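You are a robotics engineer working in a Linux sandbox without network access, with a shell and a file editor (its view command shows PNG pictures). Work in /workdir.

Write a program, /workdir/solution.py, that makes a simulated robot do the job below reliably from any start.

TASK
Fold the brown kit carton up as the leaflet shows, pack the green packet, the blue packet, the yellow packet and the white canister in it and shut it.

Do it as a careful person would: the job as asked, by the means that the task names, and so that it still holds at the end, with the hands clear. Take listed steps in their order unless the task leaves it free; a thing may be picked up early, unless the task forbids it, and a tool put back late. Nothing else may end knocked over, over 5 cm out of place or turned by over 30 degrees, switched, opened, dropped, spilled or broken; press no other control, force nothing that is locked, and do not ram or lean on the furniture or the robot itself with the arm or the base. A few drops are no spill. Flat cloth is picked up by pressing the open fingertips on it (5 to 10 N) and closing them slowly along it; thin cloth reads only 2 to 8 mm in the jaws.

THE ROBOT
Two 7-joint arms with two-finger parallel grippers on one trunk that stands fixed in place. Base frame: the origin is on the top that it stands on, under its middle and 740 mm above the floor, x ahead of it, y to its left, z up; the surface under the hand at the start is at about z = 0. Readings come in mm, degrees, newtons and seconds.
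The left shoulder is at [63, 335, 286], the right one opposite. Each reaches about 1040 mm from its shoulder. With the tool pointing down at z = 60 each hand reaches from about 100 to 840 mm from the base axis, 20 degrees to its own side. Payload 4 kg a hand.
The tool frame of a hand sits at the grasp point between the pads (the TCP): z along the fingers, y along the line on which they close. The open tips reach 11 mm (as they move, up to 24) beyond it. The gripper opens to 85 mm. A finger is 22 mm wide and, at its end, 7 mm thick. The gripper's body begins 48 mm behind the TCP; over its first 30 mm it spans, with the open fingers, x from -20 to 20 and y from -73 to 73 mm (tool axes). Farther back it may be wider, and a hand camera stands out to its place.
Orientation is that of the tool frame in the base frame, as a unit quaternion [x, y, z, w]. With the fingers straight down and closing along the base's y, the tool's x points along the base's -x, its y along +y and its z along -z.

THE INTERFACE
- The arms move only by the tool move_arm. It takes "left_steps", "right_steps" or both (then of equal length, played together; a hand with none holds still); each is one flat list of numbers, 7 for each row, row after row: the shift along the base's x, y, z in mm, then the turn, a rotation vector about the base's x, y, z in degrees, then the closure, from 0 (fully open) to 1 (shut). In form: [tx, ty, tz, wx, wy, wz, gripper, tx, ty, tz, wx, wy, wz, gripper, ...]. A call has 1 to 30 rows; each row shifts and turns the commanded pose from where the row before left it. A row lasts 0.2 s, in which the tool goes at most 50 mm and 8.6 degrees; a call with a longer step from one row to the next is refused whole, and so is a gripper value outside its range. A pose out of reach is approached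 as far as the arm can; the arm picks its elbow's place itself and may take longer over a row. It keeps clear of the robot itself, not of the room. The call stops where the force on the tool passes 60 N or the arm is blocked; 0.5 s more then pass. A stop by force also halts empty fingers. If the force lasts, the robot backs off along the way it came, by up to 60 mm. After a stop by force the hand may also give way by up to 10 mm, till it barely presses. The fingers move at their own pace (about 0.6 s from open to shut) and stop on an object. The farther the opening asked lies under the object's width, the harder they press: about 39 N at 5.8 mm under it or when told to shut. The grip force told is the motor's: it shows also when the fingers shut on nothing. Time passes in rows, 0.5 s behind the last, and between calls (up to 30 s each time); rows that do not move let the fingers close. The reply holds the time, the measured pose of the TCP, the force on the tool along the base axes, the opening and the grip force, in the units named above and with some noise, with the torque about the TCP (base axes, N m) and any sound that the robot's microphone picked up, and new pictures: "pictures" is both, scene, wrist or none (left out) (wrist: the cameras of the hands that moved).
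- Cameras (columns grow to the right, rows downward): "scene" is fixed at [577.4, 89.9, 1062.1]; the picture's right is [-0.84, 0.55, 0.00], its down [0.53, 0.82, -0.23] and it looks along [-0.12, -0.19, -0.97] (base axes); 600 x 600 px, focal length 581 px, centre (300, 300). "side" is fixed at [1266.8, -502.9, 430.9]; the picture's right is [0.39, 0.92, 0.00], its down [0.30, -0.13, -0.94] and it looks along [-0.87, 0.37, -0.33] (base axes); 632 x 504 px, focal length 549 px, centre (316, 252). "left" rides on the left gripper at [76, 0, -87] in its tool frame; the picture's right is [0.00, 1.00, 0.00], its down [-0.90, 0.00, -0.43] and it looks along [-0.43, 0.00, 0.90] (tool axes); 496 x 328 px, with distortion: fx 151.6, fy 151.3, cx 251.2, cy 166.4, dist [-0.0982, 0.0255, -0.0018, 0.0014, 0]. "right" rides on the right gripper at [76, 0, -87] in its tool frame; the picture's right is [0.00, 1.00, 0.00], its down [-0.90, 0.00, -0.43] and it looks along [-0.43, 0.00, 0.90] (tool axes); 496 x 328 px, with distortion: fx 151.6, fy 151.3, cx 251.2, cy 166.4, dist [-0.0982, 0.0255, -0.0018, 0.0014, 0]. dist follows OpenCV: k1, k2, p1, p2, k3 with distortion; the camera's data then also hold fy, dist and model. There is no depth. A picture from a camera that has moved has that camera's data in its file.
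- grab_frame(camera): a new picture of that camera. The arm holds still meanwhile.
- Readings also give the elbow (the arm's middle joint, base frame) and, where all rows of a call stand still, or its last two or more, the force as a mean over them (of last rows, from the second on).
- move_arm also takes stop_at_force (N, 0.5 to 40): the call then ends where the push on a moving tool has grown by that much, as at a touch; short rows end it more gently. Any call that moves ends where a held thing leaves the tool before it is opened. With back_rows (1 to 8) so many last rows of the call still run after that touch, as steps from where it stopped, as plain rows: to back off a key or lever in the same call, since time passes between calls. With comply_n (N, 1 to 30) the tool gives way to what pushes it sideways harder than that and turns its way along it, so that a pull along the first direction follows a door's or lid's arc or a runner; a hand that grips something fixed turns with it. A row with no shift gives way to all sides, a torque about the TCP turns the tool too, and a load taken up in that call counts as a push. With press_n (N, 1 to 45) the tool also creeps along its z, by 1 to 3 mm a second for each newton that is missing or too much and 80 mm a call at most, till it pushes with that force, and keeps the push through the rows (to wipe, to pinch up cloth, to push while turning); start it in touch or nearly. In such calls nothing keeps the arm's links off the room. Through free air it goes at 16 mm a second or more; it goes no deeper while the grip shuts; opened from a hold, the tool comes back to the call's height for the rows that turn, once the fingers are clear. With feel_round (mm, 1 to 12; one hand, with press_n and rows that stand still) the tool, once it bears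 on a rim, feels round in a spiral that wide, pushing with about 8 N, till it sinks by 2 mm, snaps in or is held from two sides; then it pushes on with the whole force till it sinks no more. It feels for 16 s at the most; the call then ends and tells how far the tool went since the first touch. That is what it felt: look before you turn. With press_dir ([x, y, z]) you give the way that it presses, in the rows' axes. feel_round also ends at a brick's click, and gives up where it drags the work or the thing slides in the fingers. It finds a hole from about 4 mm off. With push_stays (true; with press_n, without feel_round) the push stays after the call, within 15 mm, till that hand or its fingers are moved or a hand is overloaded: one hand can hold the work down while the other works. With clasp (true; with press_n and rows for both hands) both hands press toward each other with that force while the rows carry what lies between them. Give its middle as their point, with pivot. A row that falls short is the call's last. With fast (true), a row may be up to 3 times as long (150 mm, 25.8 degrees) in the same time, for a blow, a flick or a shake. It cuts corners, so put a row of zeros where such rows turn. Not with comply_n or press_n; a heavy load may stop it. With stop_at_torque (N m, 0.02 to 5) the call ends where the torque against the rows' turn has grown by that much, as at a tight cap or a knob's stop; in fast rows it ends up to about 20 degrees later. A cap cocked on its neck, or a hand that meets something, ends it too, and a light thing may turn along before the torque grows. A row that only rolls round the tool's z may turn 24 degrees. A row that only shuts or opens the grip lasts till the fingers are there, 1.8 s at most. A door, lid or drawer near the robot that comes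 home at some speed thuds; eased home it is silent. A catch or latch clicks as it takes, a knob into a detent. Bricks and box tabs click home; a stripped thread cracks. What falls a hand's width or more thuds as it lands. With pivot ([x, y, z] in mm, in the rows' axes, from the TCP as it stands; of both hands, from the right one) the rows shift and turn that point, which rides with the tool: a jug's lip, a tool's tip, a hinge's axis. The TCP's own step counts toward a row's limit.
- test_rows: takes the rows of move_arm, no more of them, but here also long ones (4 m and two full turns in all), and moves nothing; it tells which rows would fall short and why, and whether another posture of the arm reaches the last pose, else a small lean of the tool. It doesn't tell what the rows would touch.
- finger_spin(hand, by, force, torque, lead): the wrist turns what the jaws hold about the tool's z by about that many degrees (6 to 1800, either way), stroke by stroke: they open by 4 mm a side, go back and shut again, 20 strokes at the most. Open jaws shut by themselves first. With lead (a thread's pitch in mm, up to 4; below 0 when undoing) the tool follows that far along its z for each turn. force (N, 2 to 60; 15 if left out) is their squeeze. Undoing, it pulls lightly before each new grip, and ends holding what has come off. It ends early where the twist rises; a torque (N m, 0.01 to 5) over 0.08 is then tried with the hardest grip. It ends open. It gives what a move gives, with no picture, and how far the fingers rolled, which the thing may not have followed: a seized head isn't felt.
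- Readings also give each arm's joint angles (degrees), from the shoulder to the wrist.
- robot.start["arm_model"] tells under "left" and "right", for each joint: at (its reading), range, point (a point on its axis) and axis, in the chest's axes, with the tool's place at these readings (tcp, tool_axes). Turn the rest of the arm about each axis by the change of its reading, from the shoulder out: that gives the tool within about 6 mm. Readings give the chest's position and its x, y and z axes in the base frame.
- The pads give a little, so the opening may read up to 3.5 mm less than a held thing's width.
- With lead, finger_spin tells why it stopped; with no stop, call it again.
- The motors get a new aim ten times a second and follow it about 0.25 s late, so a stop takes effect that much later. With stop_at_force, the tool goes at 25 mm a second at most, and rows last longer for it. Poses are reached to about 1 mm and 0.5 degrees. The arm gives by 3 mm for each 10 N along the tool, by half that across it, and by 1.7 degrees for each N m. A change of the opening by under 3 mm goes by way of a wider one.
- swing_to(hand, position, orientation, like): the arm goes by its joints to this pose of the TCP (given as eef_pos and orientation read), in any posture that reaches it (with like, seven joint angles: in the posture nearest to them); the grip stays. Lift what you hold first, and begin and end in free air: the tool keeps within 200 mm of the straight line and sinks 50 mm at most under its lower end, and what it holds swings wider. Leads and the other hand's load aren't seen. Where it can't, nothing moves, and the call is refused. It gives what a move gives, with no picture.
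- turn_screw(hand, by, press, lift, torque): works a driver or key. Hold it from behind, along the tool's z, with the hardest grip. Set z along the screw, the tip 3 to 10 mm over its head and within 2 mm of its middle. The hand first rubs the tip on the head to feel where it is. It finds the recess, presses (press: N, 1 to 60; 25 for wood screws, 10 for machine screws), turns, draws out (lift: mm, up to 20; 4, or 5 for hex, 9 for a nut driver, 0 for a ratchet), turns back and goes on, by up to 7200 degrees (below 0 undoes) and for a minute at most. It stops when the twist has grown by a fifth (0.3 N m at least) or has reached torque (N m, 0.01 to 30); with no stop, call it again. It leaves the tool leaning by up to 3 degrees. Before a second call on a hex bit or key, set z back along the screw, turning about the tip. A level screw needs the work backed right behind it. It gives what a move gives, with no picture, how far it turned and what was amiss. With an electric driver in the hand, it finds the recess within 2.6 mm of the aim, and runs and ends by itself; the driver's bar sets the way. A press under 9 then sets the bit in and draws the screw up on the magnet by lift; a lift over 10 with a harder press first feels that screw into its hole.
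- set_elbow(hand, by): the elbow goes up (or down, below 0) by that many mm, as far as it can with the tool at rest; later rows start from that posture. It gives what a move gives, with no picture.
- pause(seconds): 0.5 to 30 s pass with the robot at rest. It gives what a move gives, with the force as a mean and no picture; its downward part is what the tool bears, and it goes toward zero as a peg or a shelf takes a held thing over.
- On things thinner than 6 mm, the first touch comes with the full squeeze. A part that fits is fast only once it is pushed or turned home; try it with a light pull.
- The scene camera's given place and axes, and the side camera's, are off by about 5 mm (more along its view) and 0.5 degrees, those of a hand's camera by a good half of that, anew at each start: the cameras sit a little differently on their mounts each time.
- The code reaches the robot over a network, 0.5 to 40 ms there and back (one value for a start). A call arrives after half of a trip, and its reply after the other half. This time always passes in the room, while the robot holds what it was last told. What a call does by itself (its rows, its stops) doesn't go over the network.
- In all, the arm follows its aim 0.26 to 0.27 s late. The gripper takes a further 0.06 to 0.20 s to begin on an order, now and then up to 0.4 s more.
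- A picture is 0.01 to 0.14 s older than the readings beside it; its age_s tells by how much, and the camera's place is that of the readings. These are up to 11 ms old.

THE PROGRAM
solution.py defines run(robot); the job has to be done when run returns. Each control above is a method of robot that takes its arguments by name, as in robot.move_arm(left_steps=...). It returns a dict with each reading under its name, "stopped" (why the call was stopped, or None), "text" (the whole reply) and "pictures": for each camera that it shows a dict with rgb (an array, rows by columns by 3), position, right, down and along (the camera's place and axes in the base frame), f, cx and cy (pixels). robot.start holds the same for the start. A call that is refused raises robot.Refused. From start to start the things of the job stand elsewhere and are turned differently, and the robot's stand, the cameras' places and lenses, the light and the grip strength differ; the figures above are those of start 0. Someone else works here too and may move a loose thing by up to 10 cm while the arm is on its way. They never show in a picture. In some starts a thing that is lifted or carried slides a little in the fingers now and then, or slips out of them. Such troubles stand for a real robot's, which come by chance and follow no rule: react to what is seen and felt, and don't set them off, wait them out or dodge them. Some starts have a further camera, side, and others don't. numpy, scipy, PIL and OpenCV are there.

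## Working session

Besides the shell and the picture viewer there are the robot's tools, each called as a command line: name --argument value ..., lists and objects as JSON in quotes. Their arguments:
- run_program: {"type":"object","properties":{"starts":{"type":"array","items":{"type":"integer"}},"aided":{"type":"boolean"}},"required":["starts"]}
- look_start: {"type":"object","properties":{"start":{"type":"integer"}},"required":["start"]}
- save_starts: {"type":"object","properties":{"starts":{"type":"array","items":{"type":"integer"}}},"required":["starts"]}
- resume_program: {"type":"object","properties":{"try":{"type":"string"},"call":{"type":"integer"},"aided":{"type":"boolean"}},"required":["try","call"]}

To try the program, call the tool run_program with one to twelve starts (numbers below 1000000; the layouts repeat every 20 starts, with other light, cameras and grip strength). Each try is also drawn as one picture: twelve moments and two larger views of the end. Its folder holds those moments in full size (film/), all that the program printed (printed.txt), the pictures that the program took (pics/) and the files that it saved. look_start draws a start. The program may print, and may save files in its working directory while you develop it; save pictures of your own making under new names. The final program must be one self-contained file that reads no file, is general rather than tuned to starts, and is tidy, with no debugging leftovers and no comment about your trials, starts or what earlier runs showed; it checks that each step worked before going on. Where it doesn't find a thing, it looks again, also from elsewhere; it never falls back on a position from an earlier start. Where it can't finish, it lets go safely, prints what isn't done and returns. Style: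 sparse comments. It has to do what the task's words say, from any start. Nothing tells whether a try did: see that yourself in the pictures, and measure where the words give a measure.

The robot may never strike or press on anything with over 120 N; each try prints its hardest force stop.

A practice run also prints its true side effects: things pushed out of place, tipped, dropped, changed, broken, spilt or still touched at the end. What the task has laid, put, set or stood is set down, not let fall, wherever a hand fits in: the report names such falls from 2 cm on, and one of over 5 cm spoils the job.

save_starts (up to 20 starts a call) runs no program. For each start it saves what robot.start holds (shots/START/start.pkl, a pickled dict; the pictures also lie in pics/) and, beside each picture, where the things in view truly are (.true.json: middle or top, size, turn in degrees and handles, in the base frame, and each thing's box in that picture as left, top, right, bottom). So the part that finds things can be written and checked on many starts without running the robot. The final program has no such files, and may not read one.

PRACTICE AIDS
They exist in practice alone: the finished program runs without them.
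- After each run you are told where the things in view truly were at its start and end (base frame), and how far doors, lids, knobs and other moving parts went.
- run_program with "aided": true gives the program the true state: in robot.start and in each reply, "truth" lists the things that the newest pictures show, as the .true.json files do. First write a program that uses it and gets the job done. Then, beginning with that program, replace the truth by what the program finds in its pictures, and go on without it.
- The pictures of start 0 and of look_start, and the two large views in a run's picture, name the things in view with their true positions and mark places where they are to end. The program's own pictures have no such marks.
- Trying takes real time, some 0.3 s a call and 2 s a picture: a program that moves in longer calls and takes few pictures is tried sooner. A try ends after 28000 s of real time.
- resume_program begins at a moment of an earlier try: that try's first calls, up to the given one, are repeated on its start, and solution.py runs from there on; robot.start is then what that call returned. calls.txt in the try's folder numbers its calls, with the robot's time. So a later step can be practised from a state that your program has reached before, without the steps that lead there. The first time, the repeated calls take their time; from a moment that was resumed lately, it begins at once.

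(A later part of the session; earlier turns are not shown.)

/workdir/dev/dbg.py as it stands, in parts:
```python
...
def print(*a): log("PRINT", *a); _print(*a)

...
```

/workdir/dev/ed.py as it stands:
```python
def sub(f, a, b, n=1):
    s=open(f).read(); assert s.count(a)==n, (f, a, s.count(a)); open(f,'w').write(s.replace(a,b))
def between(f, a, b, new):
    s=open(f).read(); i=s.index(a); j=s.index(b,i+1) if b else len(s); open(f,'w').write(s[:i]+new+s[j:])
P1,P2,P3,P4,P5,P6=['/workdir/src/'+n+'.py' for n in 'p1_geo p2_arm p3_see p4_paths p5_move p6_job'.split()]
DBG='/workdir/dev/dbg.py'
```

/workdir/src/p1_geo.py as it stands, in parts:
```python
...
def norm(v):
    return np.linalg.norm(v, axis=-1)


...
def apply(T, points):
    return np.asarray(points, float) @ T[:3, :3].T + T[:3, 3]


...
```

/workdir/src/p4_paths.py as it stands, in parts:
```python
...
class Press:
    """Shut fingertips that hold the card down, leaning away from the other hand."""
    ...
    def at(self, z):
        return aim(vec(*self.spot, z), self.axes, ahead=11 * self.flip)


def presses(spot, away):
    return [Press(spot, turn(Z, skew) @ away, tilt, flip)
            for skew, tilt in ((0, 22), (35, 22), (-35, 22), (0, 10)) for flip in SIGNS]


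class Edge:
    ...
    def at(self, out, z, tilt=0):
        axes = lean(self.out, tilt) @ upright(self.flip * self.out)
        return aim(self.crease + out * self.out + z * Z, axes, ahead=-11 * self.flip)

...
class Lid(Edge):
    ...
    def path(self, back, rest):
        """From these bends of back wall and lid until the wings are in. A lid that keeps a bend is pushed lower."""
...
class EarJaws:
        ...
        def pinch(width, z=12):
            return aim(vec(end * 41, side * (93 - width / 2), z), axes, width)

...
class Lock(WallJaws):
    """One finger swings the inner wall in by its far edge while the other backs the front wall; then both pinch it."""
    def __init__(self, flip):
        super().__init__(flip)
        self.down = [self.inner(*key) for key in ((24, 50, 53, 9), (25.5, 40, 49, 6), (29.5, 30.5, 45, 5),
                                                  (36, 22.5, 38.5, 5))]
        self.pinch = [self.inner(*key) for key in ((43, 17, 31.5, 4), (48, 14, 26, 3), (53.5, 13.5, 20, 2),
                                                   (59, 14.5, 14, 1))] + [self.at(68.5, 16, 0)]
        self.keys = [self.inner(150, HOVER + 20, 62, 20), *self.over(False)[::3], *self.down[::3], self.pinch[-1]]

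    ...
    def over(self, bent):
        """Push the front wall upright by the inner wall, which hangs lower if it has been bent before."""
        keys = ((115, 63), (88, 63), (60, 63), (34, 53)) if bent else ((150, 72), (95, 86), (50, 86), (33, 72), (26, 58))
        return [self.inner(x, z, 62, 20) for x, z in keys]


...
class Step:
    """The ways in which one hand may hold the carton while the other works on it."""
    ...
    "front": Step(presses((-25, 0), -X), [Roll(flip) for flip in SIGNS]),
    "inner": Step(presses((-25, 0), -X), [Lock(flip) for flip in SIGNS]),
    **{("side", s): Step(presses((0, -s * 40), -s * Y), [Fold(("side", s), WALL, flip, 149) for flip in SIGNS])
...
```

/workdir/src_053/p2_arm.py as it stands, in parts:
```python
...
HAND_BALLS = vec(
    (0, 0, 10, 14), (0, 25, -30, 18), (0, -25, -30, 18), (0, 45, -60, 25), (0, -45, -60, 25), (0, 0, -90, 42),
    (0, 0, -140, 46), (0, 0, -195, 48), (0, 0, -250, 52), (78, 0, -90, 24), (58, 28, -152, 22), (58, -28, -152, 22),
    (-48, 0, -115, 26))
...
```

run_program --starts '[202,204,205,214,300,301,303,306,307,310,317,318]' --aided true

```text
start 202: the program ran to its end; ended at 91 s after 33 calls; force stops 0; side effects: none; picture: runs/057_start202/film.png
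truly, at the start (base frame, mm): brown kit carton middle [309.0, -87.0, 2.0], turned 148.0 degrees; green packet middle [452.0, -313.0, 9.0], turned -57.0 degrees; brown kit carton inside top [309.0, -89.0, 3.0], turned 148.0 degrees; blue packet middle [507.0, -225.0, 9.0], turned 122.0 degrees; yellow packet middle [103.0, -10.0, 9.0], turned 89.0 degrees; white canister middle [46.0, 105.0, 9.0], turned 161.0 degrees; carton leaflet middle [411.0, -635.0, 133.0], turned 141.0 degrees; brown kit carton left front ear middle [459.0, -66.0, 2.0], turned to -0.0 degrees (shut 90.0, open 0.0); brown kit carton left back ear middle [357.0, -230.0, 2.0], turned to 0.0 degrees (shut 90.0, open 0.0); brown kit carton left lid wing middle [298.0, -305.0, 2.0], turned to 0.0 degrees (shut 90.0, open 0.0); brown kit carton inner wall middle [390.0, 41.0, 2.0], turned to -0.0 degrees (shut 90.0, open 0.0); brown kit carton wall top middle [375.0, 18.0, 2.0], turned to -0.0 degrees (shut 90.0, open 0.0); brown kit carton front wall middle [360.0, -6.0, 2.0], turned to -0.0 degrees (shut 90.0, open 0.0); brown kit carton left side middle [408.0, -149.0, 2.0], turned to 0.0 degrees (shut 90.0, open 0.0); brown kit carton right front ear middle [263.0, 57.0, 2.0], turned to -0.0 degrees (shut 90.0, open 0.0)
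truly, at the end (base frame, mm): brown kit carton middle [309.0, -87.0, 2.0], turned 148.0 degrees; green packet middle [452.0, -313.0, 9.0], turned -57.0 degrees; brown kit carton inside top [309.0, -89.0, 3.0], turned 148.0 degrees; blue packet middle [507.0, -225.0, 9.0], turned 122.0 degrees; yellow packet middle [103.0, -10.0, 9.0], turned 89.0 degrees; white canister middle [46.0, 105.0, 9.0], turned 161.0 degrees; carton leaflet middle [411.0, -635.0, 133.0], turned 141.0 degrees; brown kit carton left lid wing middle [298.0, -305.0, 2.0], turned to 0.0 degrees (shut 90.0, open 0.0)
truly, parts that move: brown kit carton left front ear turns from 90 (shut) to 0 (open) degrees: -0 at the start, -0 to -0 on the way, -0 at the end; brown kit carton left back ear turns from 90 (shut) to 0 (open) degrees: 0 at the start, 0 to 0 on the way, 0 at the end; brown kit carton left lid wing turns from 90 (shut) to 0 (open) degrees: 0 at the start, 0 to 0 on the way, 0 at the end; brown kit carton inner wall turns from 90 (shut) to 0 (open) degrees: -0 at the start, -0 to -0 on the way, -0 at the end; brown kit carton wall top turns from 90 (shut) to 0 (open) degrees: -0 at the start, -0 to -0 on the way, -0 at the end; brown kit carton front wall turns from 90 (shut) to 0 (open) degrees: -0 at the start, -0 to -0 on the way, -0 at the end; brown kit carton left side turns from 90 (shut) to 0 (open) degrees: 0 at the start, 0 to 0 on the way, 0 at the end; brown kit carton right front ear turns from 90 (shut) to 0 (open) degrees: -0 at the start, -0 to -0 on the way, -0 at the end
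FAILED 1 folding the sides [('side', 1), 10, 79] GiveUp('there is no place where both hands can work on the carton')

start 204: the program ran to its end; ended at 91 s after 35 calls; force stops 0; side effects: none; picture: runs/057_start204/film.png
truly, at the start (base frame, mm): brown kit carton middle [237.0, -229.0, 2.0], turned 59.0 degrees; green packet middle [311.0, -458.0, 9.0], turned -121.0 degrees; brown kit carton inside top [236.0, -228.0, 3.0], turned 59.0 degrees; blue packet middle [176.0, -436.0, 9.0], turned -70.0 degrees; yellow packet middle [297.0, -19.0, 9.0], turned 155.0 degrees; white canister middle [273.0, 42.0, 9.0], turned 87.0 degrees; brown kit carton right side middle [297.0, -130.0, 2.0], turned to 0.0 degrees (shut 90.0, open 0.0); brown kit carton right front ear middle [380.0, -180.0, 2.0], turned to -0.0 degrees (shut 90.0, open 0.0); brown kit carton right back ear middle [215.0, -81.0, 2.0], turned to 0.0 degrees (shut 90.0, open 0.0); brown kit carton front wall middle [320.0, -279.0, 2.0], turned to -0.0 degrees (shut 90.0, open 0.0); brown kit carton wall top middle [344.0, -293.0, 2.0], turned to -0.0 degrees (shut 90.0, open 0.0); brown kit carton inner wall middle [367.0, -307.0, 2.0], turned to -0.0 degrees (shut 90.0, open 0.0); brown kit carton back wall middle [154.0, -180.0, 2.0], turned to -0.0 degrees (shut 90.0, open 0.0); brown kit carton right lid wing middle [128.0, -41.0, 2.0], turned to 0.0 degrees (shut 90.0, open 0.0); brown kit carton left front ear middle [261.0, -379.0, 2.0], turned to -0.0 degrees (shut 90.0, open 0.0); brown kit carton lid middle [76.0, -133.0, 2.0], turned to -0.0 degrees (shut 90.0, open 0.0)
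truly, at the end (base frame, mm): brown kit carton middle [237.0, -229.0, 2.0], turned 59.0 degrees; green packet middle [311.0, -458.0, 9.0], turned -121.0 degrees; brown kit carton inside top [236.0, -228.0, 3.0], turned 59.0 degrees; blue packet middle [176.0, -436.0, 9.0], turned -70.0 degrees; yellow packet middle [297.0, -19.0, 9.0], turned 155.0 degrees; white canister middle [273.0, 42.0, 9.0], turned 87.0 degrees; brown kit carton left front ear middle [261.0, -379.0, 2.0], turned to -0.0 degrees (shut 90.0, open 0.0); brown kit carton inner wall middle [367.0, -307.0, 2.0], turned to -0.0 degrees (shut 90.0, open 0.0); brown kit carton wall top middle [344.0, -293.0, 2.0], turned to -0.0 degrees (shut 90.0, open 0.0)
truly, parts that move: brown kit carton right side turns from 90 (shut) to 0 (open) degrees: 0 at the start, 0 to 0 on the way, 0 at the end; brown kit carton right front ear turns from 90 (shut) to 0 (open) degrees: -0 at the start, -0 to -0 on the way, -0 at the end; brown kit carton right back ear turns from 90 (shut) to 0 (open) degrees: 0 at the start, 0 to 0 on the way, 0 at the end; brown kit carton front wall turns from 90 (shut) to 0 (open) degrees: -0 at the start, -0 to -0 on the way, -0 at the end; brown kit carton wall top turns from 90 (shut) to 0 (open) degrees: -0 at the start, -0 to -0 on the way, -0 at the end; brown kit carton inner wall turns from 90 (shut) to 0 (open) degrees: -0 at the start, -0 to -0 on the way, -0 at the end; brown kit carton back wall turns from 90 (shut) to 0 (open) degrees: -0 at the start, -0 to -0 on the way, -0 at the end; brown kit carton right lid wing turns from 90 (shut) to 0 (open) degrees: 0 at the start, 0 to 0 on the way, 0 at the end
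FAILED 1 folding the sides [('side', 1), 10, 79] GiveUp('there is no place where both hands can work on the carton')

start 205: the program ran to its end; ended at 89 s after 35 calls; force stops 0; side effects: none; picture: runs/057_start205/film.png
truly, at the start (base frame, mm): brown kit carton middle [388.0, -31.0, 2.0], turned 125.0 degrees; green packet middle [617.0, -205.0, 9.0], turned -68.0 degrees; brown kit carton inside top [387.0, -32.0, 3.0], turned 125.0 degrees; blue packet middle [517.0, -229.0, 9.0], turned 106.0 degrees; yellow packet middle [218.0, 76.0, 9.0], turned 153.0 degrees; white canister middle [260.0, 126.0, 9.0], turned 79.0 degrees; brown kit carton right front ear middle [402.0, 120.0, 2.0], turned to -0.0 degrees (shut 90.0, open 0.0); carton leaflet middle [493.0, -473.0, 133.0], turned 145.0 degrees; brown kit carton inner wall middle [513.0, 55.0, 2.0], turned to -0.0 degrees (shut 90.0, open 0.0); brown kit carton wall top middle [491.0, 39.0, 2.0], turned to -0.0 degrees (shut 90.0, open 0.0); brown kit carton front wall middle [468.0, 24.0, 2.0], turned to -0.0 degrees (shut 90.0, open 0.0); brown kit carton right side middle [322.0, 64.0, 2.0], turned to 0.0 degrees (shut 90.0, open 0.0); brown kit carton left back ear middle [376.0, -181.0, 2.0], turned to 0.0 degrees (shut 90.0, open 0.0); brown kit carton left side middle [455.0, -127.0, 2.0], turned to 0.0 degrees (shut 90.0, open 0.0); brown kit carton left front ear middle [535.0, -71.0, 2.0], turned to -0.0 degrees (shut 90.0, open 0.0); brown kit carton left lid wing middle [292.0, -226.0, 2.0], turned to 0.0 degrees (shut 90.0, open 0.0)
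truly, at the end (base frame, mm): brown kit carton middle [388.0, -31.0, 2.0], turned 125.0 degrees; green packet middle [617.0, -205.0, 9.0], turned -68.0 degrees; brown kit carton inside top [387.0, -32.0, 3.0], turned 125.0 degrees; blue packet middle [517.0, -229.0, 9.0], turned 106.0 degrees; yellow packet middle [218.0, 76.0, 9.0], turned 153.0 degrees; white canister middle [260.0, 126.0, 9.0], turned 79.0 degrees; carton leaflet middle [493.0, -473.0, 133.0], turned 145.0 degrees
truly, parts that move: brown kit carton right front ear turns from 90 (shut) to 0 (open) degrees: -0 at the start, -0 to -0 on the way, -0 at the end; brown kit carton inner wall turns from 90 (shut) to 0 (open) degrees: -0 at the start, -0 to -0 on the way, -0 at the end; brown kit carton wall top turns from 90 (shut) to 0 (open) degrees: -0 at the start, -0 to -0 on the way, -0 at the end; brown kit carton front wall turns from 90 (shut) to 0 (open) degrees: -0 at the start, -0 to -0 on the way, -0 at the end; brown kit carton right side turns from 90 (shut) to 0 (open) degrees: 0 at the start, 0 to 0 on the way, 0 at the end; brown kit carton left back ear turns from 90 (shut) to 0 (open) degrees: 0 at the start, 0 to 0 on the way, 0 at the end; brown kit carton left side turns from 90 (shut) to 0 (open) degrees: 0 at the start, 0 to 0 on the way, 0 at the end; brown kit carton left front ear turns from 90 (shut) to 0 (open) degrees: -0 at the start, -0 to -0 on the way, -0 at the end
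FAILED 1 folding the sides [('side', 1), 10, 79] GiveUp('there is no place where both hands can work on the carton')

start 214: the program ran to its end; ended at 87 s after 32 calls; force stops 0; side effects: none; picture: runs/057_start214/film.png
truly, at the start (base frame, mm): brown kit carton middle [400.0, -47.0, 2.0], turned 136.0 degrees; green packet middle [517.0, -229.0, 9.0], turned -139.0 degrees; brown kit carton inside top [398.0, -48.0, 3.0], turned 136.0 degrees; blue packet middle [641.0, -100.0, 9.0], turned -75.0 degrees; yellow packet middle [206.0, 100.0, 9.0], turned -24.0 degrees; white canister middle [158.0, -12.0, 9.0], turned -52.0 degrees; carton leaflet middle [500.0, -474.0, 133.0], turned 147.0 degrees; brown kit carton left back ear middle [417.0, -197.0, 2.0], turned to 0.0 degrees (shut 90.0, open 0.0); brown kit carton left side middle [483.0, -128.0, 2.0], turned to 0.0 degrees (shut 90.0, open 0.0); brown kit carton left lid wing middle [344.0, -257.0, 2.0], turned to 0.0 degrees (shut 90.0, open 0.0); brown kit carton right front ear middle [384.0, 103.0, 2.0], turned to -0.0 degrees (shut 90.0, open 0.0); brown kit carton inner wall middle [505.0, 62.0, 2.0], turned to -0.0 degrees (shut 90.0, open 0.0); brown kit carton wall top middle [486.0, 42.0, 2.0], turned to -0.0 degrees (shut 90.0, open 0.0); brown kit carton front wall middle [466.0, 22.0, 2.0], turned to -0.0 degrees (shut 90.0, open 0.0); brown kit carton back wall middle [333.0, -117.0, 2.0], turned to -0.0 degrees (shut 90.0, open 0.0); brown kit carton left front ear middle [551.0, -57.0, 2.0], turned to -0.0 degrees (shut 90.0, open 0.0)
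truly, at the end (base frame, mm): brown kit carton middle [400.0, -47.0, 2.0], turned 136.0 degrees; green packet middle [517.0, -229.0, 9.0], turned -139.0 degrees; brown kit carton inside top [398.0, -48.0, 3.0], turned 136.0 degrees; blue packet middle [641.0, -100.0, 9.0], turned -75.0 degrees; yellow packet middle [206.0, 100.0, 9.0], turned -24.0 degrees; white canister middle [158.0, -12.0, 9.0], turned -52.0 degrees; carton leaflet middle [500.0, -474.0, 133.0], turned 147.0 degrees
truly, parts that move: brown kit carton left back ear turns from 90 (shut) to 0 (open) degrees: 0 at the start, 0 to 0 on the way, 0 at the end; brown kit carton left side turns from 90 (shut) to 0 (open) degrees: 0 at the start, 0 to 0 on the way, 0 at the end; brown kit carton left lid wing turns from 90 (shut) to 0 (open) degrees: 0 at the start, 0 to 0 on the way, 0 at the end; brown kit carton right front ear turns from 90 (shut) to 0 (open) degrees: -0 at the start, -0 to -0 on the way, -0 at the end; brown kit carton inner wall turns from 90 (shut) to 0 (open) degrees: -0 at the start, -0 to -0 on the way, -0 at the end; brown kit carton wall top turns from 90 (shut) to 0 (open) degrees: -0 at the start, -0 to -0 on the way, -0 at the end; brown kit carton front wall turns from 90 (shut) to 0 (open) degrees: -0 at the start, -0 to -0 on the way, -0 at the end; brown kit carton back wall turns from 90 (shut) to 0 (open) degrees: -0 at the start, -0 to -0 on the way, -0 at the end
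FAILED 1 folding the sides [('side', 1), 10, 79] GiveUp('there is no place where both hands can work on the carton')

start 300: the program ran to its end; ended at 88 s after 33 calls; force stops 0; side effects: none; picture: runs/057_start300/film.png
truly, at the start (base frame, mm): brown kit carton middle [366.0, -76.0, 2.0], turned 119.0 degrees; green packet middle [631.0, -161.0, 9.0], turned -58.0 degrees; brown kit carton inside top [365.0, -77.0, 3.0], turned 119.0 degrees; blue packet middle [534.0, -259.0, 9.0], turned -150.0 degrees; yellow packet middle [137.0, 8.0, 9.0], turned -48.0 degrees; white canister middle [191.0, 129.0, 9.0], turned -45.0 degrees; brown kit carton right front ear middle [396.0, 73.0, 2.0], turned to -0.0 degrees (shut 90.0, open 0.0); brown kit carton inner wall middle [499.0, -3.0, 2.0], turned to -0.0 degrees (shut 90.0, open 0.0); brown kit carton wall top middle [475.0, -16.0, 2.0], turned to -0.0 degrees (shut 90.0, open 0.0); brown kit carton front wall middle [451.0, -30.0, 2.0], turned to -0.0 degrees (shut 90.0, open 0.0); brown kit carton right side middle [310.0, 26.0, 2.0], turned to 0.0 degrees (shut 90.0, open 0.0); carton leaflet middle [444.0, -523.0, 133.0], turned 140.0 degrees; brown kit carton left side middle [422.0, -178.0, 2.0], turned to 0.0 degrees (shut 90.0, open 0.0); brown kit carton left back ear middle [338.0, -224.0, 2.0], turned to 0.0 degrees (shut 90.0, open 0.0); brown kit carton left front ear middle [508.0, -131.0, 2.0], turned to -0.0 degrees (shut 90.0, open 0.0); brown kit carton left lid wing middle [251.0, -260.0, 2.0], turned to 0.0 degrees (shut 90.0, open 0.0)
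truly, at the end (base frame, mm): brown kit carton middle [366.0, -76.0, 2.0], turned 119.0 degrees; green packet middle [631.0, -161.0, 9.0], turned -58.0 degrees; brown kit carton inside top [365.0, -77.0, 3.0], turned 119.0 degrees; blue packet middle [534.0, -259.0, 9.0], turned -150.0 degrees; yellow packet middle [137.0, 8.0, 9.0], turned -48.0 degrees; white canister middle [191.0, 129.0, 9.0], turned -45.0 degrees; carton leaflet middle [444.0, -523.0, 133.0], turned 140.0 degrees
truly, parts that move: brown kit carton right front ear turns from 90 (shut) to 0 (open) degrees: -0 at the start, -0 to -0 on the way, -0 at the end; brown kit carton inner wall turns from 90 (shut) to 0 (open) degrees: -0 at the start, -0 to -0 on the way, -0 at the end; brown kit carton wall top turns from 90 (shut) to 0 (open) degrees: -0 at the start, -0 to -0 on the way, -0 at the end; brown kit carton front wall turns from 90 (shut) to 0 (open) degrees: -0 at the start, -0 to -0 on the way, -0 at the end; brown kit carton right side turns from 90 (shut) to 0 (open) degrees: 0 at the start, 0 to 0 on the way, 0 at the end; brown kit carton left side turns from 90 (shut) to 0 (open) degrees: 0 at the start, 0 to 0 on the way, 0 at the end; brown kit carton left back ear turns from 90 (shut) to 0 (open) degrees: 0 at the start, 0 to 0 on the way, 0 at the end; brown kit carton left front ear turns from 90 (shut) to 0 (open) degrees: -0 at the start, -0 to -0 on the way, -0 at the end
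FAILED 1 folding the sides [('side', 1), 10, 79] GiveUp('there is no place where both hands can work on the carton')

start 301: the program ran to its end; ended at 88 s after 33 calls; force stops 0; side effects: none; picture: runs/057_start301/film.png
truly, at the start (base frame, mm): brown kit carton middle [340.0, -9.0, 2.0], turned 149.0 degrees; green packet middle [499.0, -160.0, 9.0], turned 100.0 degrees; brown kit carton inside top [339.0, -10.0, 3.0], turned 149.0 degrees; blue packet middle [413.0, -251.0, 9.0], turned 84.0 degrees; yellow packet middle [169.0, 115.0, 9.0], turned 28.0 degrees; white canister middle [66.0, 56.0, 9.0], turned 82.0 degrees; brown kit carton inner wall middle [419.0, 121.0, 2.0], turned to -0.0 degrees (shut 90.0, open 0.0); brown kit carton wall top middle [405.0, 97.0, 2.0], turned to -0.0 degrees (shut 90.0, open 0.0); brown kit carton front wall middle [390.0, 74.0, 2.0], turned to -0.0 degrees (shut 90.0, open 0.0); brown kit carton left front ear middle [490.0, 14.0, 2.0], turned to -0.0 degrees (shut 90.0, open 0.0); brown kit carton left lid wing middle [331.0, -226.0, 2.0], turned to 0.0 degrees (shut 90.0, open 0.0); brown kit carton left back ear middle [389.0, -151.0, 2.0], turned to 0.0 degrees (shut 90.0, open 0.0); carton leaflet middle [424.0, -530.0, 133.0], turned 145.0 degrees; brown kit carton right front ear middle [292.0, 135.0, 2.0], turned to -0.0 degrees (shut 90.0, open 0.0); brown kit carton left side middle [439.0, -69.0, 2.0], turned to 0.0 degrees (shut 90.0, open 0.0); brown kit carton right side middle [241.0, 52.0, 2.0], turned to 0.0 degrees (shut 90.0, open 0.0)
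truly, at the end (base frame, mm): brown kit carton middle [340.0, -9.0, 2.0], turned 149.0 degrees; green packet middle [499.0, -160.0, 9.0], turned 100.0 degrees; brown kit carton inside top [339.0, -10.0, 3.0], turned 149.0 degrees; blue packet middle [413.0, -251.0, 9.0], turned 84.0 degrees; yellow packet middle [169.0, 115.0, 9.0], turned 28.0 degrees; white canister middle [66.0, 56.0, 9.0], turned 82.0 degrees; carton leaflet middle [424.0, -530.0, 133.0], turned 145.0 degrees
truly, parts that move: brown kit carton inner wall turns from 90 (shut) to 0 (open) degrees: -0 at the start, -0 to -0 on the way, -0 at the end; brown kit carton wall top turns from 90 (shut) to 0 (open) degrees: -0 at the start, -0 to -0 on the way, -0 at the end; brown kit carton front wall turns from 90 (shut) to 0 (open) degrees: -0 at the start, -0 to -0 on the way, -0 at the end; brown kit carton left front ear turns from 90 (shut) to 0 (open) degrees: -0 at the start, -0 to -0 on the way, -0 at the end; brown kit carton left lid wing turns from 90 (shut) to 0 (open) degrees: 0 at the start, 0 to 0 on the way, 0 at the end; brown kit carton left back ear turns from 90 (shut) to 0 (open) degrees: 0 at the start, 0 to 0 on the way, 0 at the end; brown kit carton right front ear turns from 90 (shut) to 0 (open) degrees: -0 at the start, -0 to -0 on the way, -0 at the end; brown kit carton left side turns from 90 (shut) to 0 (open) degrees: 0 at the start, 0 to 0 on the way, 0 at the end
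FAILED 1 folding the sides [('side', 1), 10, 79] GiveUp('there is no place where both hands can work on the carton')

start 303: the program ran to its end; ended at 89 s after 33 calls; force stops 0; side effects: none; picture: runs/057_start303/film.png
truly, at the start (base frame, mm): brown kit carton middle [258.0, -338.0, 2.0], turned 62.0 degrees; green packet middle [324.0, -636.0, 9.0], turned -26.0 degrees; brown kit carton inside top [257.0, -337.0, 3.0], turned 62.0 degrees; blue packet middle [168.0, -624.0, 9.0], turned 34.0 degrees; yellow packet middle [324.0, -75.0, 9.0], turned -64.0 degrees; white canister middle [308.0, -170.0, 9.0], turned -74.0 degrees; brown kit carton left front ear middle [289.0, -486.0, 2.0], turned to -0.0 degrees (shut 90.0, open 0.0); brown kit carton right side middle [314.0, -236.0, 2.0], turned to 0.0 degrees (shut 90.0, open 0.0); brown kit carton right back ear middle [229.0, -190.0, 2.0], turned to 0.0 degrees (shut 90.0, open 0.0); brown kit carton inner wall middle [392.0, -410.0, 2.0], turned to -0.0 degrees (shut 90.0, open 0.0); brown kit carton wall top middle [367.0, -397.0, 2.0], turned to -0.0 degrees (shut 90.0, open 0.0); brown kit carton right front ear middle [399.0, -282.0, 2.0], turned to -0.0 degrees (shut 90.0, open 0.0); brown kit carton front wall middle [343.0, -384.0, 2.0], turned to -0.0 degrees (shut 90.0, open 0.0); brown kit carton right lid wing middle [141.0, -154.0, 2.0], turned to 0.0 degrees (shut 90.0, open 0.0); brown kit carton left side middle [203.0, -440.0, 2.0], turned to 0.0 degrees (shut 90.0, open 0.0); brown kit carton back wall middle [174.0, -292.0, 2.0], turned to -0.0 degrees (shut 90.0, open 0.0)
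truly, at the end (base frame, mm): brown kit carton middle [258.0, -338.0, 2.0], turned 62.0 degrees; green packet middle [324.0, -636.0, 9.0], turned -26.0 degrees; brown kit carton inside top [257.0, -337.0, 3.0], turned 62.0 degrees; blue packet middle [168.0, -624.0, 9.0], turned 34.0 degrees; yellow packet middle [324.0, -75.0, 9.0], turned -64.0 degrees; white canister middle [308.0, -170.0, 9.0], turned -74.0 degrees; brown kit carton left front ear middle [289.0, -486.0, 2.0], turned to -0.0 degrees (shut 90.0, open 0.0); brown kit carton left side middle [203.0, -440.0, 2.0], turned to 0.0 degrees (shut 90.0, open 0.0); brown kit carton inner wall middle [392.0, -410.0, 2.0], turned to -0.0 degrees (shut 90.0, open 0.0); brown kit carton wall top middle [367.0, -397.0, 2.0], turned to -0.0 degrees (shut 90.0, open 0.0); brown kit carton front wall middle [343.0, -384.0, 2.0], turned to -0.0 degrees (shut 90.0, open 0.0); brown kit carton left back ear middle [119.0, -394.0, 2.0], turned to 0.0 degrees (shut 90.0, open 0.0)
truly, parts that move: brown kit carton left front ear turns from 90 (shut) to 0 (open) degrees: -0 at the start, -0 to -0 on the way, -0 at the end; brown kit carton right side turns from 90 (shut) to 0 (open) degrees: 0 at the start, 0 to 0 on the way, 0 at the end; brown kit carton right back ear turns from 90 (shut) to 0 (open) degrees: 0 at the start, 0 to 0 on the way, 0 at the end; brown kit carton inner wall turns from 90 (shut) to 0 (open) degrees: -0 at the start, -0 to -0 on the way, -0 at the end; brown kit carton wall top turns from 90 (shut) to 0 (open) degrees: -0 at the start, -0 to -0 on the way, -0 at the end; brown kit carton right front ear turns from 90 (shut) to 0 (open) degrees: -0 at the start, -0 to -0 on the way, -0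 at the end; brown kit carton front wall turns from 90 (shut) to 0 (open) degrees: -0 at the start, -0 to -0 on the way, -0 at the end; brown kit carton right lid wing turns from 90 (shut) to 0 (open) degrees: 0 at the start, 0 to 0 on the way, 0 at the end
FAILED 1 folding the sides [('side', 1), 10, 79] GiveUp('there is no place where both hands can work on the carton')

start 306: the program ran to its end; ended at 89 s after 34 calls; force stops 0; side effects: none; picture: runs/057_start306/film.png
truly, at the start (base frame, mm): brown kit carton middle [297.0, 15.0, 2.0], turned 109.0 degrees; green packet middle [456.0, -156.0, 9.0], turned -123.0 degrees; brown kit carton inside top [296.0, 15.0, 3.0], turned 109.0 degrees; blue packet middle [533.0, -280.0, 9.0], turned -40.0 degrees; yellow packet middle [183.0, 273.0, 9.0], turned 96.0 degrees; white canister middle [53.0, 113.0, 9.0], turned -24.0 degrees; carton leaflet middle [406.0, -489.0, 133.0], turned 140.0 degrees; brown kit carton left front ear middle [427.0, -64.0, 2.0], turned to -0.0 degrees (shut 90.0, open 0.0); brown kit carton right front ear middle [352.0, 156.0, 2.0], turned to -0.0 degrees (shut 90.0, open 0.0); brown kit carton inner wall middle [441.0, 63.0, 2.0], turned to -0.0 degrees (shut 90.0, open 0.0); brown kit carton left side middle [334.0, -95.0, 2.0], turned to 0.0 degrees (shut 90.0, open 0.0); brown kit carton wall top middle [415.0, 55.0, 2.0], turned to -0.0 degrees (shut 90.0, open 0.0); brown kit carton front wall middle [388.0, 46.0, 2.0], turned to -0.0 degrees (shut 90.0, open 0.0); brown kit carton left back ear middle [243.0, -125.0, 2.0], turned to 0.0 degrees (shut 90.0, open 0.0); brown kit carton right side middle [260.0, 125.0, 2.0], turned to 0.0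 degrees (shut 90.0, open 0.0)
truly, at the end (base frame, mm): brown kit carton middle [297.0, 15.0, 2.0], turned 109.0 degrees; green packet middle [456.0, -156.0, 9.0], turned -123.0 degrees; brown kit carton inside top [296.0, 15.0, 3.0], turned 109.0 degrees; blue packet middle [533.0, -280.0, 9.0], turned -40.0 degrees; yellow packet middle [183.0, 273.0, 9.0], turned 96.0 degrees; white canister middle [53.0, 113.0, 9.0], turned -24.0 degrees; carton leaflet middle [406.0, -489.0, 133.0], turned 140.0 degrees
truly, parts that move: brown kit carton left front ear turns from 90 (shut) to 0 (open) degrees: -0 at the start, -0 to -0 on the way, -0 at the end; brown kit carton right front ear turns from 90 (shut) to 0 (open) degrees: -0 at the start, -0 to -0 on the way, -0 at the end; brown kit carton inner wall turns from 90 (shut) to 0 (open) degrees: -0 at the start, -0 to -0 on the way, -0 at the end; brown kit carton left side turns from 90 (shut) to 0 (open) degrees: 0 at the start, 0 to 0 on the way, 0 at the end; brown kit carton wall top turns from 90 (shut) to 0 (open) degrees: -0 at the start, -0 to -0 on the way, -0 at the end; brown kit carton front wall turns from 90 (shut) to 0 (open) degrees: -0 at the start, -0 to -0 on the way, -0 at the end; brown kit carton left back ear turns from 90 (shut) to 0 (open) degrees: 0 at the start, 0 to 0 on the way, 0 at the end; brown kit carton right side turns from 90 (shut) to 0 (open) degrees: 0 at the start, 0 to 0 on the way, 0 at the end
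FAILED 1 folding the sides [('side', 1), 10, 79] GiveUp('there is no place where both hands can work on the carton')

start 307: the program ran to its end; ended at 90 s after 34 calls; force stops 0; side effects: none; picture: runs/057_start307/film.png
truly, at the start (base frame, mm): brown kit carton middle [297.0, 30.0, 2.0], turned 99.0 degrees; green packet middle [519.0, -215.0, 9.0], turned 43.0 degrees; brown kit carton inside top [295.0, 29.0, 3.0], turned 99.0 degrees; blue packet middle [426.0, -195.0, 9.0], turned 167.0 degrees; yellow packet middle [24.0, 166.0, 9.0], turned -107.0 degrees; white canister middle [162.0, 194.0, 9.0], turned 119.0 degrees; brown kit carton left front ear middle [410.0, -70.0, 2.0], turned to -0.0 degrees (shut 90.0, open 0.0); brown kit carton left side middle [314.0, -85.0, 2.0], turned to 0.0 degrees (shut 90.0, open 0.0); brown kit carton inner wall middle [446.0, 52.0, 2.0], turned to -0.0 degrees (shut 90.0, open 0.0); brown kit carton right front ear middle [376.0, 159.0, 2.0], turned to -0.0 degrees (shut 90.0, open 0.0); brown kit carton wall top middle [419.0, 48.0, 2.0], turned to -0.0 degrees (shut 90.0, open 0.0); carton leaflet middle [393.0, -473.0, 133.0], turned 145.0 degrees; brown kit carton front wall middle [392.0, 44.0, 2.0], turned to -0.0 degrees (shut 90.0, open 0.0); brown kit carton right side middle [279.0, 144.0, 2.0], turned to 0.0 degrees (shut 90.0, open 0.0); brown kit carton left back ear middle [219.0, -100.0, 2.0], turned to 0.0 degrees (shut 90.0, open 0.0); brown kit carton right back ear middle [185.0, 130.0, 2.0], turned to 0.0 degrees (shut 90.0, open 0.0)
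truly, at the end (base frame, mm): brown kit carton middle [297.0, 30.0, 2.0], turned 99.0 degrees; green packet middle [519.0, -215.0, 9.0], turned 43.0 degrees; brown kit carton inside top [295.0, 29.0, 3.0], turned 99.0 degrees; blue packet middle [426.0, -195.0, 9.0], turned 167.0 degrees; yellow packet middle [24.0, 166.0, 9.0], turned -107.0 degrees; white canister middle [162.0, 194.0, 9.0], turned 119.0 degrees; carton leaflet middle [393.0, -473.0, 133.0], turned 145.0 degrees
truly, parts that move: brown kit carton left front ear turns from 90 (shut) to 0 (open) degrees: -0 at the start, -0 to -0 on the way, -0 at the end; brown kit carton left side turns from 90 (shut) to 0 (open) degrees: 0 at the start, 0 to 0 on the way, 0 at the end; brown kit carton inner wall turns from 90 (shut) to 0 (open) degrees: -0 at the start, -0 to -0 on the way, -0 at the end; brown kit carton right front ear turns from 90 (shut) to 0 (open) degrees: -0 at the start, -0 to -0 on the way, -0 at the end; brown kit carton wall top turns from 90 (shut) to 0 (open) degrees: -0 at the start, -0 to -0 on the way, -0 at the end; brown kit carton front wall turns from 90 (shut) to 0 (open) degrees: -0 at the start, -0 to -0 on the way, -0 at the end; brown kit carton right side turns from 90 (shut) to 0 (open) degrees: 0 at the start, 0 to 0 on the way, 0 at the end; brown kit carton left back ear turns from 90 (shut) to 0 (open) degrees: 0 at the start, 0 to 0 on the way, 0 at the end
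FAILED 1 folding the sides [('side', 1), 10, 79] GiveUp('there is no place where both hands can work on the carton')

start 310: the program ran to its end; ended at 89 s after 34 calls; force stops 0; side effects: none; picture: runs/057_start310/film.png
truly, at the start (base frame, mm): brown kit carton middle [252.0, -12.0, 2.0], turned -96.0 degrees; green packet middle [184.0, 211.0, 9.0], turned -64.0 degrees; brown kit carton inside top [254.0, -12.0, 3.0], turned -96.0 degrees; blue packet middle [295.0, 233.0, 9.0], turned -148.0 degrees; yellow packet middle [165.0, -237.0, 9.0], turned -78.0 degrees; white canister middle [256.0, -218.0, 9.0], turned 127.0 degrees; brown kit carton left lid wing middle [452.0, 74.0, 2.0], turned to 0.0 degrees (shut 90.0, open 0.0); brown kit carton left back ear middle [359.0, 94.0, 2.0], turned to 0.0 degrees (shut 90.0, open 0.0); carton leaflet middle [488.0, 373.0, 133.0], turned -80.0 degrees; brown kit carton lid middle [439.0, -30.0, 2.0], turned to -0.0 degrees (shut 90.0, open 0.0); brown kit carton right lid wing middle [431.0, -136.0, 2.0], turned to 0.0 degrees (shut 90.0, open 0.0); brown kit carton left side middle [263.0, 103.0, 2.0], turned to 0.0 degrees (shut 90.0, open 0.0); brown kit carton back wall middle [348.0, -22.0, 2.0], turned to -0.0 degrees (shut 90.0, open 0.0); brown kit carton right back ear middle [336.0, -137.0, 2.0], turned to 0.0 degrees (shut 90.0, open 0.0); brown kit carton lid flap middle [525.0, -39.0, 2.0], turned to 0.0 degrees (shut 90.0, open 0.0); brown kit carton right side middle [241.0, -128.0, 2.0], turned to 0.0 degrees (shut 90.0, open 0.0)
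truly, at the end (base frame, mm): brown kit carton middle [252.0, -12.0, 2.0], turned -96.0 degrees; green packet middle [184.0, 211.0, 9.0], turned -64.0 degrees; brown kit carton inside top [254.0, -12.0, 3.0], turned -96.0 degrees; blue packet middle [295.0, 233.0, 9.0], turned -148.0 degrees; yellow packet middle [165.0, -237.0, 9.0], turned -78.0 degrees; white canister middle [256.0, -218.0, 9.0], turned 127.0 degrees; carton leaflet middle [488.0, 373.0, 133.0], turned -80.0 degrees
truly, parts that move: brown kit carton left lid wing turns from 90 (shut) to 0 (open) degrees: 0 at the start, 0 to 0 on the way, 0 at the end; brown kit carton left back ear turns from 90 (shut) to 0 (open) degrees: 0 at the start, 0 to 0 on the way, 0 at the end; brown kit carton lid turns from 90 (shut) to 0 (open) degrees: -0 at the start, -0 to -0 on the way, -0 at the end; brown kit carton right lid wing turns from 90 (shut) to 0 (open) degrees: 0 at the start, 0 to 0 on the way, 0 at the end; brown kit carton left side turns from 90 (shut) to 0 (open) degrees: 0 at the start, 0 to 0 on the way, 0 at the end; brown kit carton back wall turns from 90 (shut) to 0 (open) degrees: -0 at the start, -0 to -0 on the way, -0 at the end; brown kit carton right back ear turns from 90 (shut) to 0 (open) degrees: 0 at the start, 0 to 0 on the way, 0 at the end; brown kit carton lid flap turns from 90 (shut) to 0 (open) degrees: 0 at the start, 0 to 0 on the way, 0 at the end
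FAILED 1 folding the sides [('side', 1), 10, 79] GiveUp('there is no place where both hands can work on the carton')

start 317: the program ran to its end; ended at 92 s after 33 calls; force stops 0; side effects: none; picture: runs/057_start317/film.png
truly, at the start (base frame, mm): brown kit carton middle [269.0, -285.0, 2.0], turned 93.0 degrees; green packet middle [212.0, -477.0, 9.0], turned -148.0 degrees; brown kit carton inside top [267.0, -285.0, 3.0], turned 93.0 degrees; blue packet middle [299.0, -514.0, 9.0], turned 91.0 degrees; yellow packet middle [242.0, 63.0, 9.0], turned -104.0 degrees; white canister middle [232.0, -64.0, 9.0], turned -151.0 degrees; brown kit carton right front ear middle [361.0, -164.0, 2.0], turned to -0.0 degrees (shut 90.0, open 0.0); brown kit carton right side middle [264.0, -169.0, 2.0], turned to 0.0 degrees (shut 90.0, open 0.0); brown kit carton left front ear middle [372.0, -396.0, 2.0], turned to -0.0 degrees (shut 90.0, open 0.0); brown kit carton wall top middle [393.0, -279.0, 2.0], turned to -0.0 degrees (shut 90.0, open 0.0); brown kit carton front wall middle [365.0, -280.0, 2.0], turned to -0.0 degrees (shut 90.0, open 0.0); brown kit carton inner wall middle [420.0, -278.0, 2.0], turned to -0.0 degrees (shut 90.0, open 0.0); brown kit carton right back ear middle [168.0, -173.0, 2.0], turned to 0.0 degrees (shut 90.0, open 0.0); brown kit carton left side middle [274.0, -401.0, 2.0], turned to 0.0 degrees (shut 90.0, open 0.0); brown kit carton left back ear middle [179.0, -405.0, 2.0], turned to 0.0 degrees (shut 90.0, open 0.0); brown kit carton back wall middle [173.0, -289.0, 2.0], turned to -0.0 degrees (shut 90.0, open 0.0)
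truly, at the end (base frame, mm): brown kit carton middle [269.0, -285.0, 2.0], turned 93.0 degrees; green packet middle [212.0, -477.0, 9.0], turned -148.0 degrees; brown kit carton inside top [267.0, -285.0, 3.0], turned 93.0 degrees; blue packet middle [299.0, -514.0, 9.0], turned 91.0 degrees; yellow packet middle [242.0, 63.0, 9.0], turned -104.0 degrees; white canister middle [232.0, -64.0, 9.0], turned -151.0 degrees; brown kit carton left side middle [274.0, -401.0, 2.0], turned to 0.0 degrees (shut 90.0, open 0.0); brown kit carton left front ear middle [372.0, -396.0, 2.0], turned to -0.0 degrees (shut 90.0, open 0.0); brown kit carton left back ear middle [179.0, -405.0, 2.0], turned to 0.0 degrees (shut 90.0, open 0.0)
truly, parts that move: brown kit carton right front ear turns from 90 (shut) to 0 (open) degrees: -0 at the start, -0 to -0 on the way, -0 at the end; brown kit carton right side turns from 90 (shut) to 0 (open) degrees: 0 at the start, 0 to 0 on the way, 0 at the end; brown kit carton left front ear turns from 90 (shut) to 0 (open) degrees: -0 at the start, -0 to -0 on the way, -0 at the end; brown kit carton wall top turns from 90 (shut) to 0 (open) degrees: -0 at the start, -0 to -0 on the way, -0 at the end; brown kit carton front wall turns from 90 (shut) to 0 (open) degrees: -0 at the start, -0 to -0 on the way, -0 at the end; brown kit carton inner wall turns from 90 (shut) to 0 (open) degrees: -0 at the start, -0 to -0 on the way, -0 at the end; brown kit carton right back ear turns from 90 (shut) to 0 (open) degrees: 0 at the start, 0 to 0 on the way, 0 at the end; brown kit carton left side turns from 90 (shut) to 0 (open) degrees: 0 at the start, 0 to 0 on the way, 0 at the end
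FAILED 1 folding the sides [('side', 1), 10, 79] GiveUp('there is no place where both hands can work on the carton')

start 318: the program ran to its end; ended at 86 s after 32 calls; force stops 0; side effects: none; picture: runs/057_start318/film.png
truly, at the start (base frame, mm): brown kit carton middle [407.0, -48.0, 2.0], turned 129.0 degrees; green packet middle [557.0, -217.0, 9.0], turned 176.0 degrees; brown kit carton inside top [405.0, -49.0, 3.0], turned 129.0 degrees; blue packet middle [603.0, -136.0, 9.0], turned -126.0 degrees; yellow packet middle [189.0, 29.0, 9.0], turned -33.0 degrees; white canister middle [191.0, 183.0, 9.0], turned 89.0 degrees; brown kit carton right front ear middle [410.0, 104.0, 2.0], turned to -0.0 degrees (shut 90.0, open 0.0); brown kit carton wall top middle [503.0, 30.0, 2.0], turned to -0.0 degrees (shut 90.0, open 0.0); brown kit carton front wall middle [482.0, 13.0, 2.0], turned to -0.0 degrees (shut 90.0, open 0.0); brown kit carton inner wall middle [525.0, 48.0, 2.0], turned to -0.0 degrees (shut 90.0, open 0.0); brown kit carton right side middle [334.0, 43.0, 2.0], turned to 0.0 degrees (shut 90.0, open 0.0); brown kit carton left side middle [480.0, -138.0, 2.0], turned to 0.0 degrees (shut 90.0, open 0.0); brown kit carton left back ear middle [405.0, -198.0, 2.0], turned to 0.0 degrees (shut 90.0, open 0.0); brown kit carton left front ear middle [555.0, -77.0, 2.0], turned to -0.0 degrees (shut 90.0, open 0.0); brown kit carton left lid wing middle [325.0, -249.0, 2.0], turned to 0.0 degrees (shut 90.0, open 0.0); brown kit carton right back ear middle [259.0, -17.0, 2.0], turned to 0.0 degrees (shut 90.0, open 0.0)
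truly, at the end (base frame, mm): brown kit carton middle [407.0, -48.0, 2.0], turned 129.0 degrees; green packet middle [557.0, -217.0, 9.0], turned 176.0 degrees; brown kit carton inside top [405.0, -49.0, 3.0], turned 129.0 degrees; blue packet middle [603.0, -136.0, 9.0], turned -126.0 degrees; yellow packet middle [189.0, 29.0, 9.0], turned -33.0 degrees; white canister middle [191.0, 183.0, 9.0], turned 89.0 degrees; carton leaflet middle [439.0, -549.0, 133.0], turned 152.0 degrees
truly, parts that move: brown kit carton right front ear turns from 90 (shut) to 0 (open) degrees: -0 at the start, -0 to -0 on the way, -0 at the end; brown kit carton wall top turns from 90 (shut) to 0 (open) degrees: -0 at the start, -0 to -0 on the way, -0 at the end; brown kit carton front wall turns from 90 (shut) to 0 (open) degrees: -0 at the start, -0 to -0 on the way, -0 at the end; brown kit carton inner wall turns from 90 (shut) to 0 (open) degrees: -0 at the start, -0 to -0 on the way, -0 at the end; brown kit carton right side turns from 90 (shut) to 0 (open) degrees: 0 at the start, 0 to 0 on the way, 0 at the end; brown kit carton left side turns from 90 (shut) to 0 (open) degrees: 0 at the start, 0 to 0 on the way, 0 at the end; brown kit carton left back ear turns from 90 (shut) to 0 (open) degrees: 0 at the start, 0 to 0 on the way, 0 at the end; brown kit carton left front ear turns from 90 (shut) to 0 (open) degrees: -0 at the start, -0 to -0 on the way, -0 at the end
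FAILED 1 folding the sides [('side', 1), 10, 79] GiveUp('there is no place where both hands can work on the carton')
```

```bash
cd /workdir; cat > tmp/lk.py <<'E'
import sys; sys.path.insert(0,"/workdir/dev")
from off import *
def hb(T): return apply(T,HAND_BALLS[:,:3])
R=HAND_BALLS[:,3]
L=Lock(1)
for spot,tilt in (((-25,0),22),((-40,0),22),((-25,0),30),((-40,0),30),((-45,0),26)):
  for flip in (1,-1):
    H=Press(spot,-X,tilt,flip)
    out=[]
    for k in L.over(False)[-2:]+L.down+L.pinch:
        d=norm(hb(H.at(0).T)[:,None]-hb(k.T))-R[:,None]-R; i,j=np.unravel_index(d.argmin(),d.shape); out.append(f'{d.min():.0f}({i},{j})')
    print(spot,tilt,flip,*out)
E
python3 tmp/lk.py
```

```text
(-25, 0) 22 1 18(12,4) 13(12,4) -6(12,4) -5(12,4) 1(12,4) 8(5,4) 11(5,4) 12(5,4) 13(5,4) 14(5,4) 15(5,4)
(-25, 0) 22 -1 -15(9,4) -24(9,4) -41(9,4) -33(9,4) -24(9,4) -17(9,4) -13(9,5) -12(9,5) -12(9,5) -12(9,5) -11(9,5)
(-40, 0) 22 1 33(12,4) 28(12,4) 8(12,4) 7(12,4) 13(12,4) 19(12,4) 24(12,4) 27(12,4) 28(5,4) 28(12,4) 28(12,4)
(-40, 0) 22 -1 -1(9,4) -9(9,4) -29(9,4) -28(9,4) -20(9,4) -12(9,4) -7(9,4) -4(9,4) -3(9,4) -3(9,4) -3(9,4)
(-25, 0) 30 1 39(12,4) 33(12,4) 13(12,4) 12(12,4) 17(12,4) 23(5,4) 25(5,4) 26(5,4) 27(5,4) 28(5,4) 29(5,4)
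(-25, 0) 30 -1 3(9,4) -4(9,4) -23(9,4) -21(9,4) -14(9,4) -6(9,4) -1(9,4) 2(9,4) 3(9,4) 3(9,4) 3(9,4)
(-40, 0) 30 1 54(12,4) 48(12,4) 28(12,4) 26(12,4) 30(12,4) 36(12,4) 40(5,4) 41(5,4) 42(5,4) 43(5,4) 44(5,4)
(-40, 0) 30 -1 18(9,4) 11(9,4) -9(9,4) -10(9,4) -4(9,4) 3(9,4) 8(9,4) 11(9,4) 12(9,4) 12(9,4) 12(9,4)
(-45, 0) 26 1 49(12,4) 43(12,4) 23(12,4) 21(12,4) 26(12,4) 32(12,4) 36(12,4) 39(12,4) 40(12,4) 40(12,4) 41(12,4)
(-45, 0) 26 -1 13(9,4) 6(9,4) -14(9,4) -15(9,4) -9(9,4) -2(9,4) 3(9,4) 6(9,4) 7(9,4) 7(9,4) 8(9,4)
```

```bash
cd /workdir; python3 - <<'E'
import sys; sys.path.insert(0,'dev')
from ed import *
sub(P4,'''((24, 50, 53, 9), (25.5, 40, 49, 6), (29.5, 30.5, 45, 5),
                                                  (36, 22.5, 38.5, 5))]''','''((24, 50, 55, 18), (25.5, 40, 50.5, 15), (29.5, 30.5, 46, 12),
                                                  (36, 22.5, 39, 9))]''')
sub(P4,"((43, 17, 31.5, 4), (48, 14, 26, 3),","((43, 17, 31.5, 6), (48, 14, 26, 4),")
sub(P4,'"inner": Step(presses((-25, 0), -X)','"inner": Step(presses((-36, 0), -X)')
sub(P4,"*self.over(False)[::3], *self.down[::3], self.pinch[-1]]","*self.over(False)[::3], *self.down[1::2], self.pinch[-1]]")
E
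sed -i 's/for spot,tilt in .*/for spot,tilt in (((-36,0),22),):/' tmp/lk.py; python3 tmp/lk.py; cat tmp/t5.py
```

```text
(-36, 0) 22 1 29(12,4) 24(12,4) 17(12,4) 16(12,4) 18(12,4) 21(12,4) 23(12,4) 24(5,4) 24(5,4) 25(5,4) 25(12,4)
(-36, 0) 22 -1 -5(9,4) -13(9,4) -20(9,4) -21(9,4) -17(9,4) -12(9,4) -8(9,4) -6(9,4) -5(9,4) -5(9,4) -5(9,4)
import sys; sys.path.insert(0,'/workdir/dev')
from off import *
def edge(st):
    L=st%20
    if L in (3,4,9,17): e={3:487,4:510,9:552,17:500}[L]; return lambda p:p[0]<e
    if L in (10,11): return lambda p:p[0]<628
    e={0:640,1:630,2:640,6:610,7:630,18:640}[L]; return lambda p:p[0]+p[1]<e
for run,st,cut in ((53,104,0),(53,104,25),(53,103,0),(53,117,0),(53,106,0),(53,107,0),(53,102,0),(53,101,0),(53,110,0)):
    j=load(run,st,1); on=edge(st); out=[]
    for stage in (TRAY_STAGE,LID_STAGE):
        R={}; t=time.time(); n=0
        try:
            while True:
                p,w=j.best_station(stage,list(stage.steps),R); pts=apply(on_table(*p),at_height(stage.support,0))
                while 0<j.table.doubt(pts).max()<np.inf:
                    s=pts[j.table.doubt(pts).argmax(),:2]; j.table.learn(s,on(s+(cut,0))); n+=1
                if j.table.doubt(pts).max()==0: break
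            out+=[p,'score %.0f'%min(v for k,v in R.items() if k[1:]==tuple(p)),'probes',n,'way',len(w[0]),j.in_the_way(j.keep_out(stage,w[0])),'%.0fs'%(time.time()-t)]
            j.carton=j.carton.moved(p).bent(LOCKED); j.set=LOCKED
        except GiveUp as e: out+=[e,n]; break
    print(st,*out)
```

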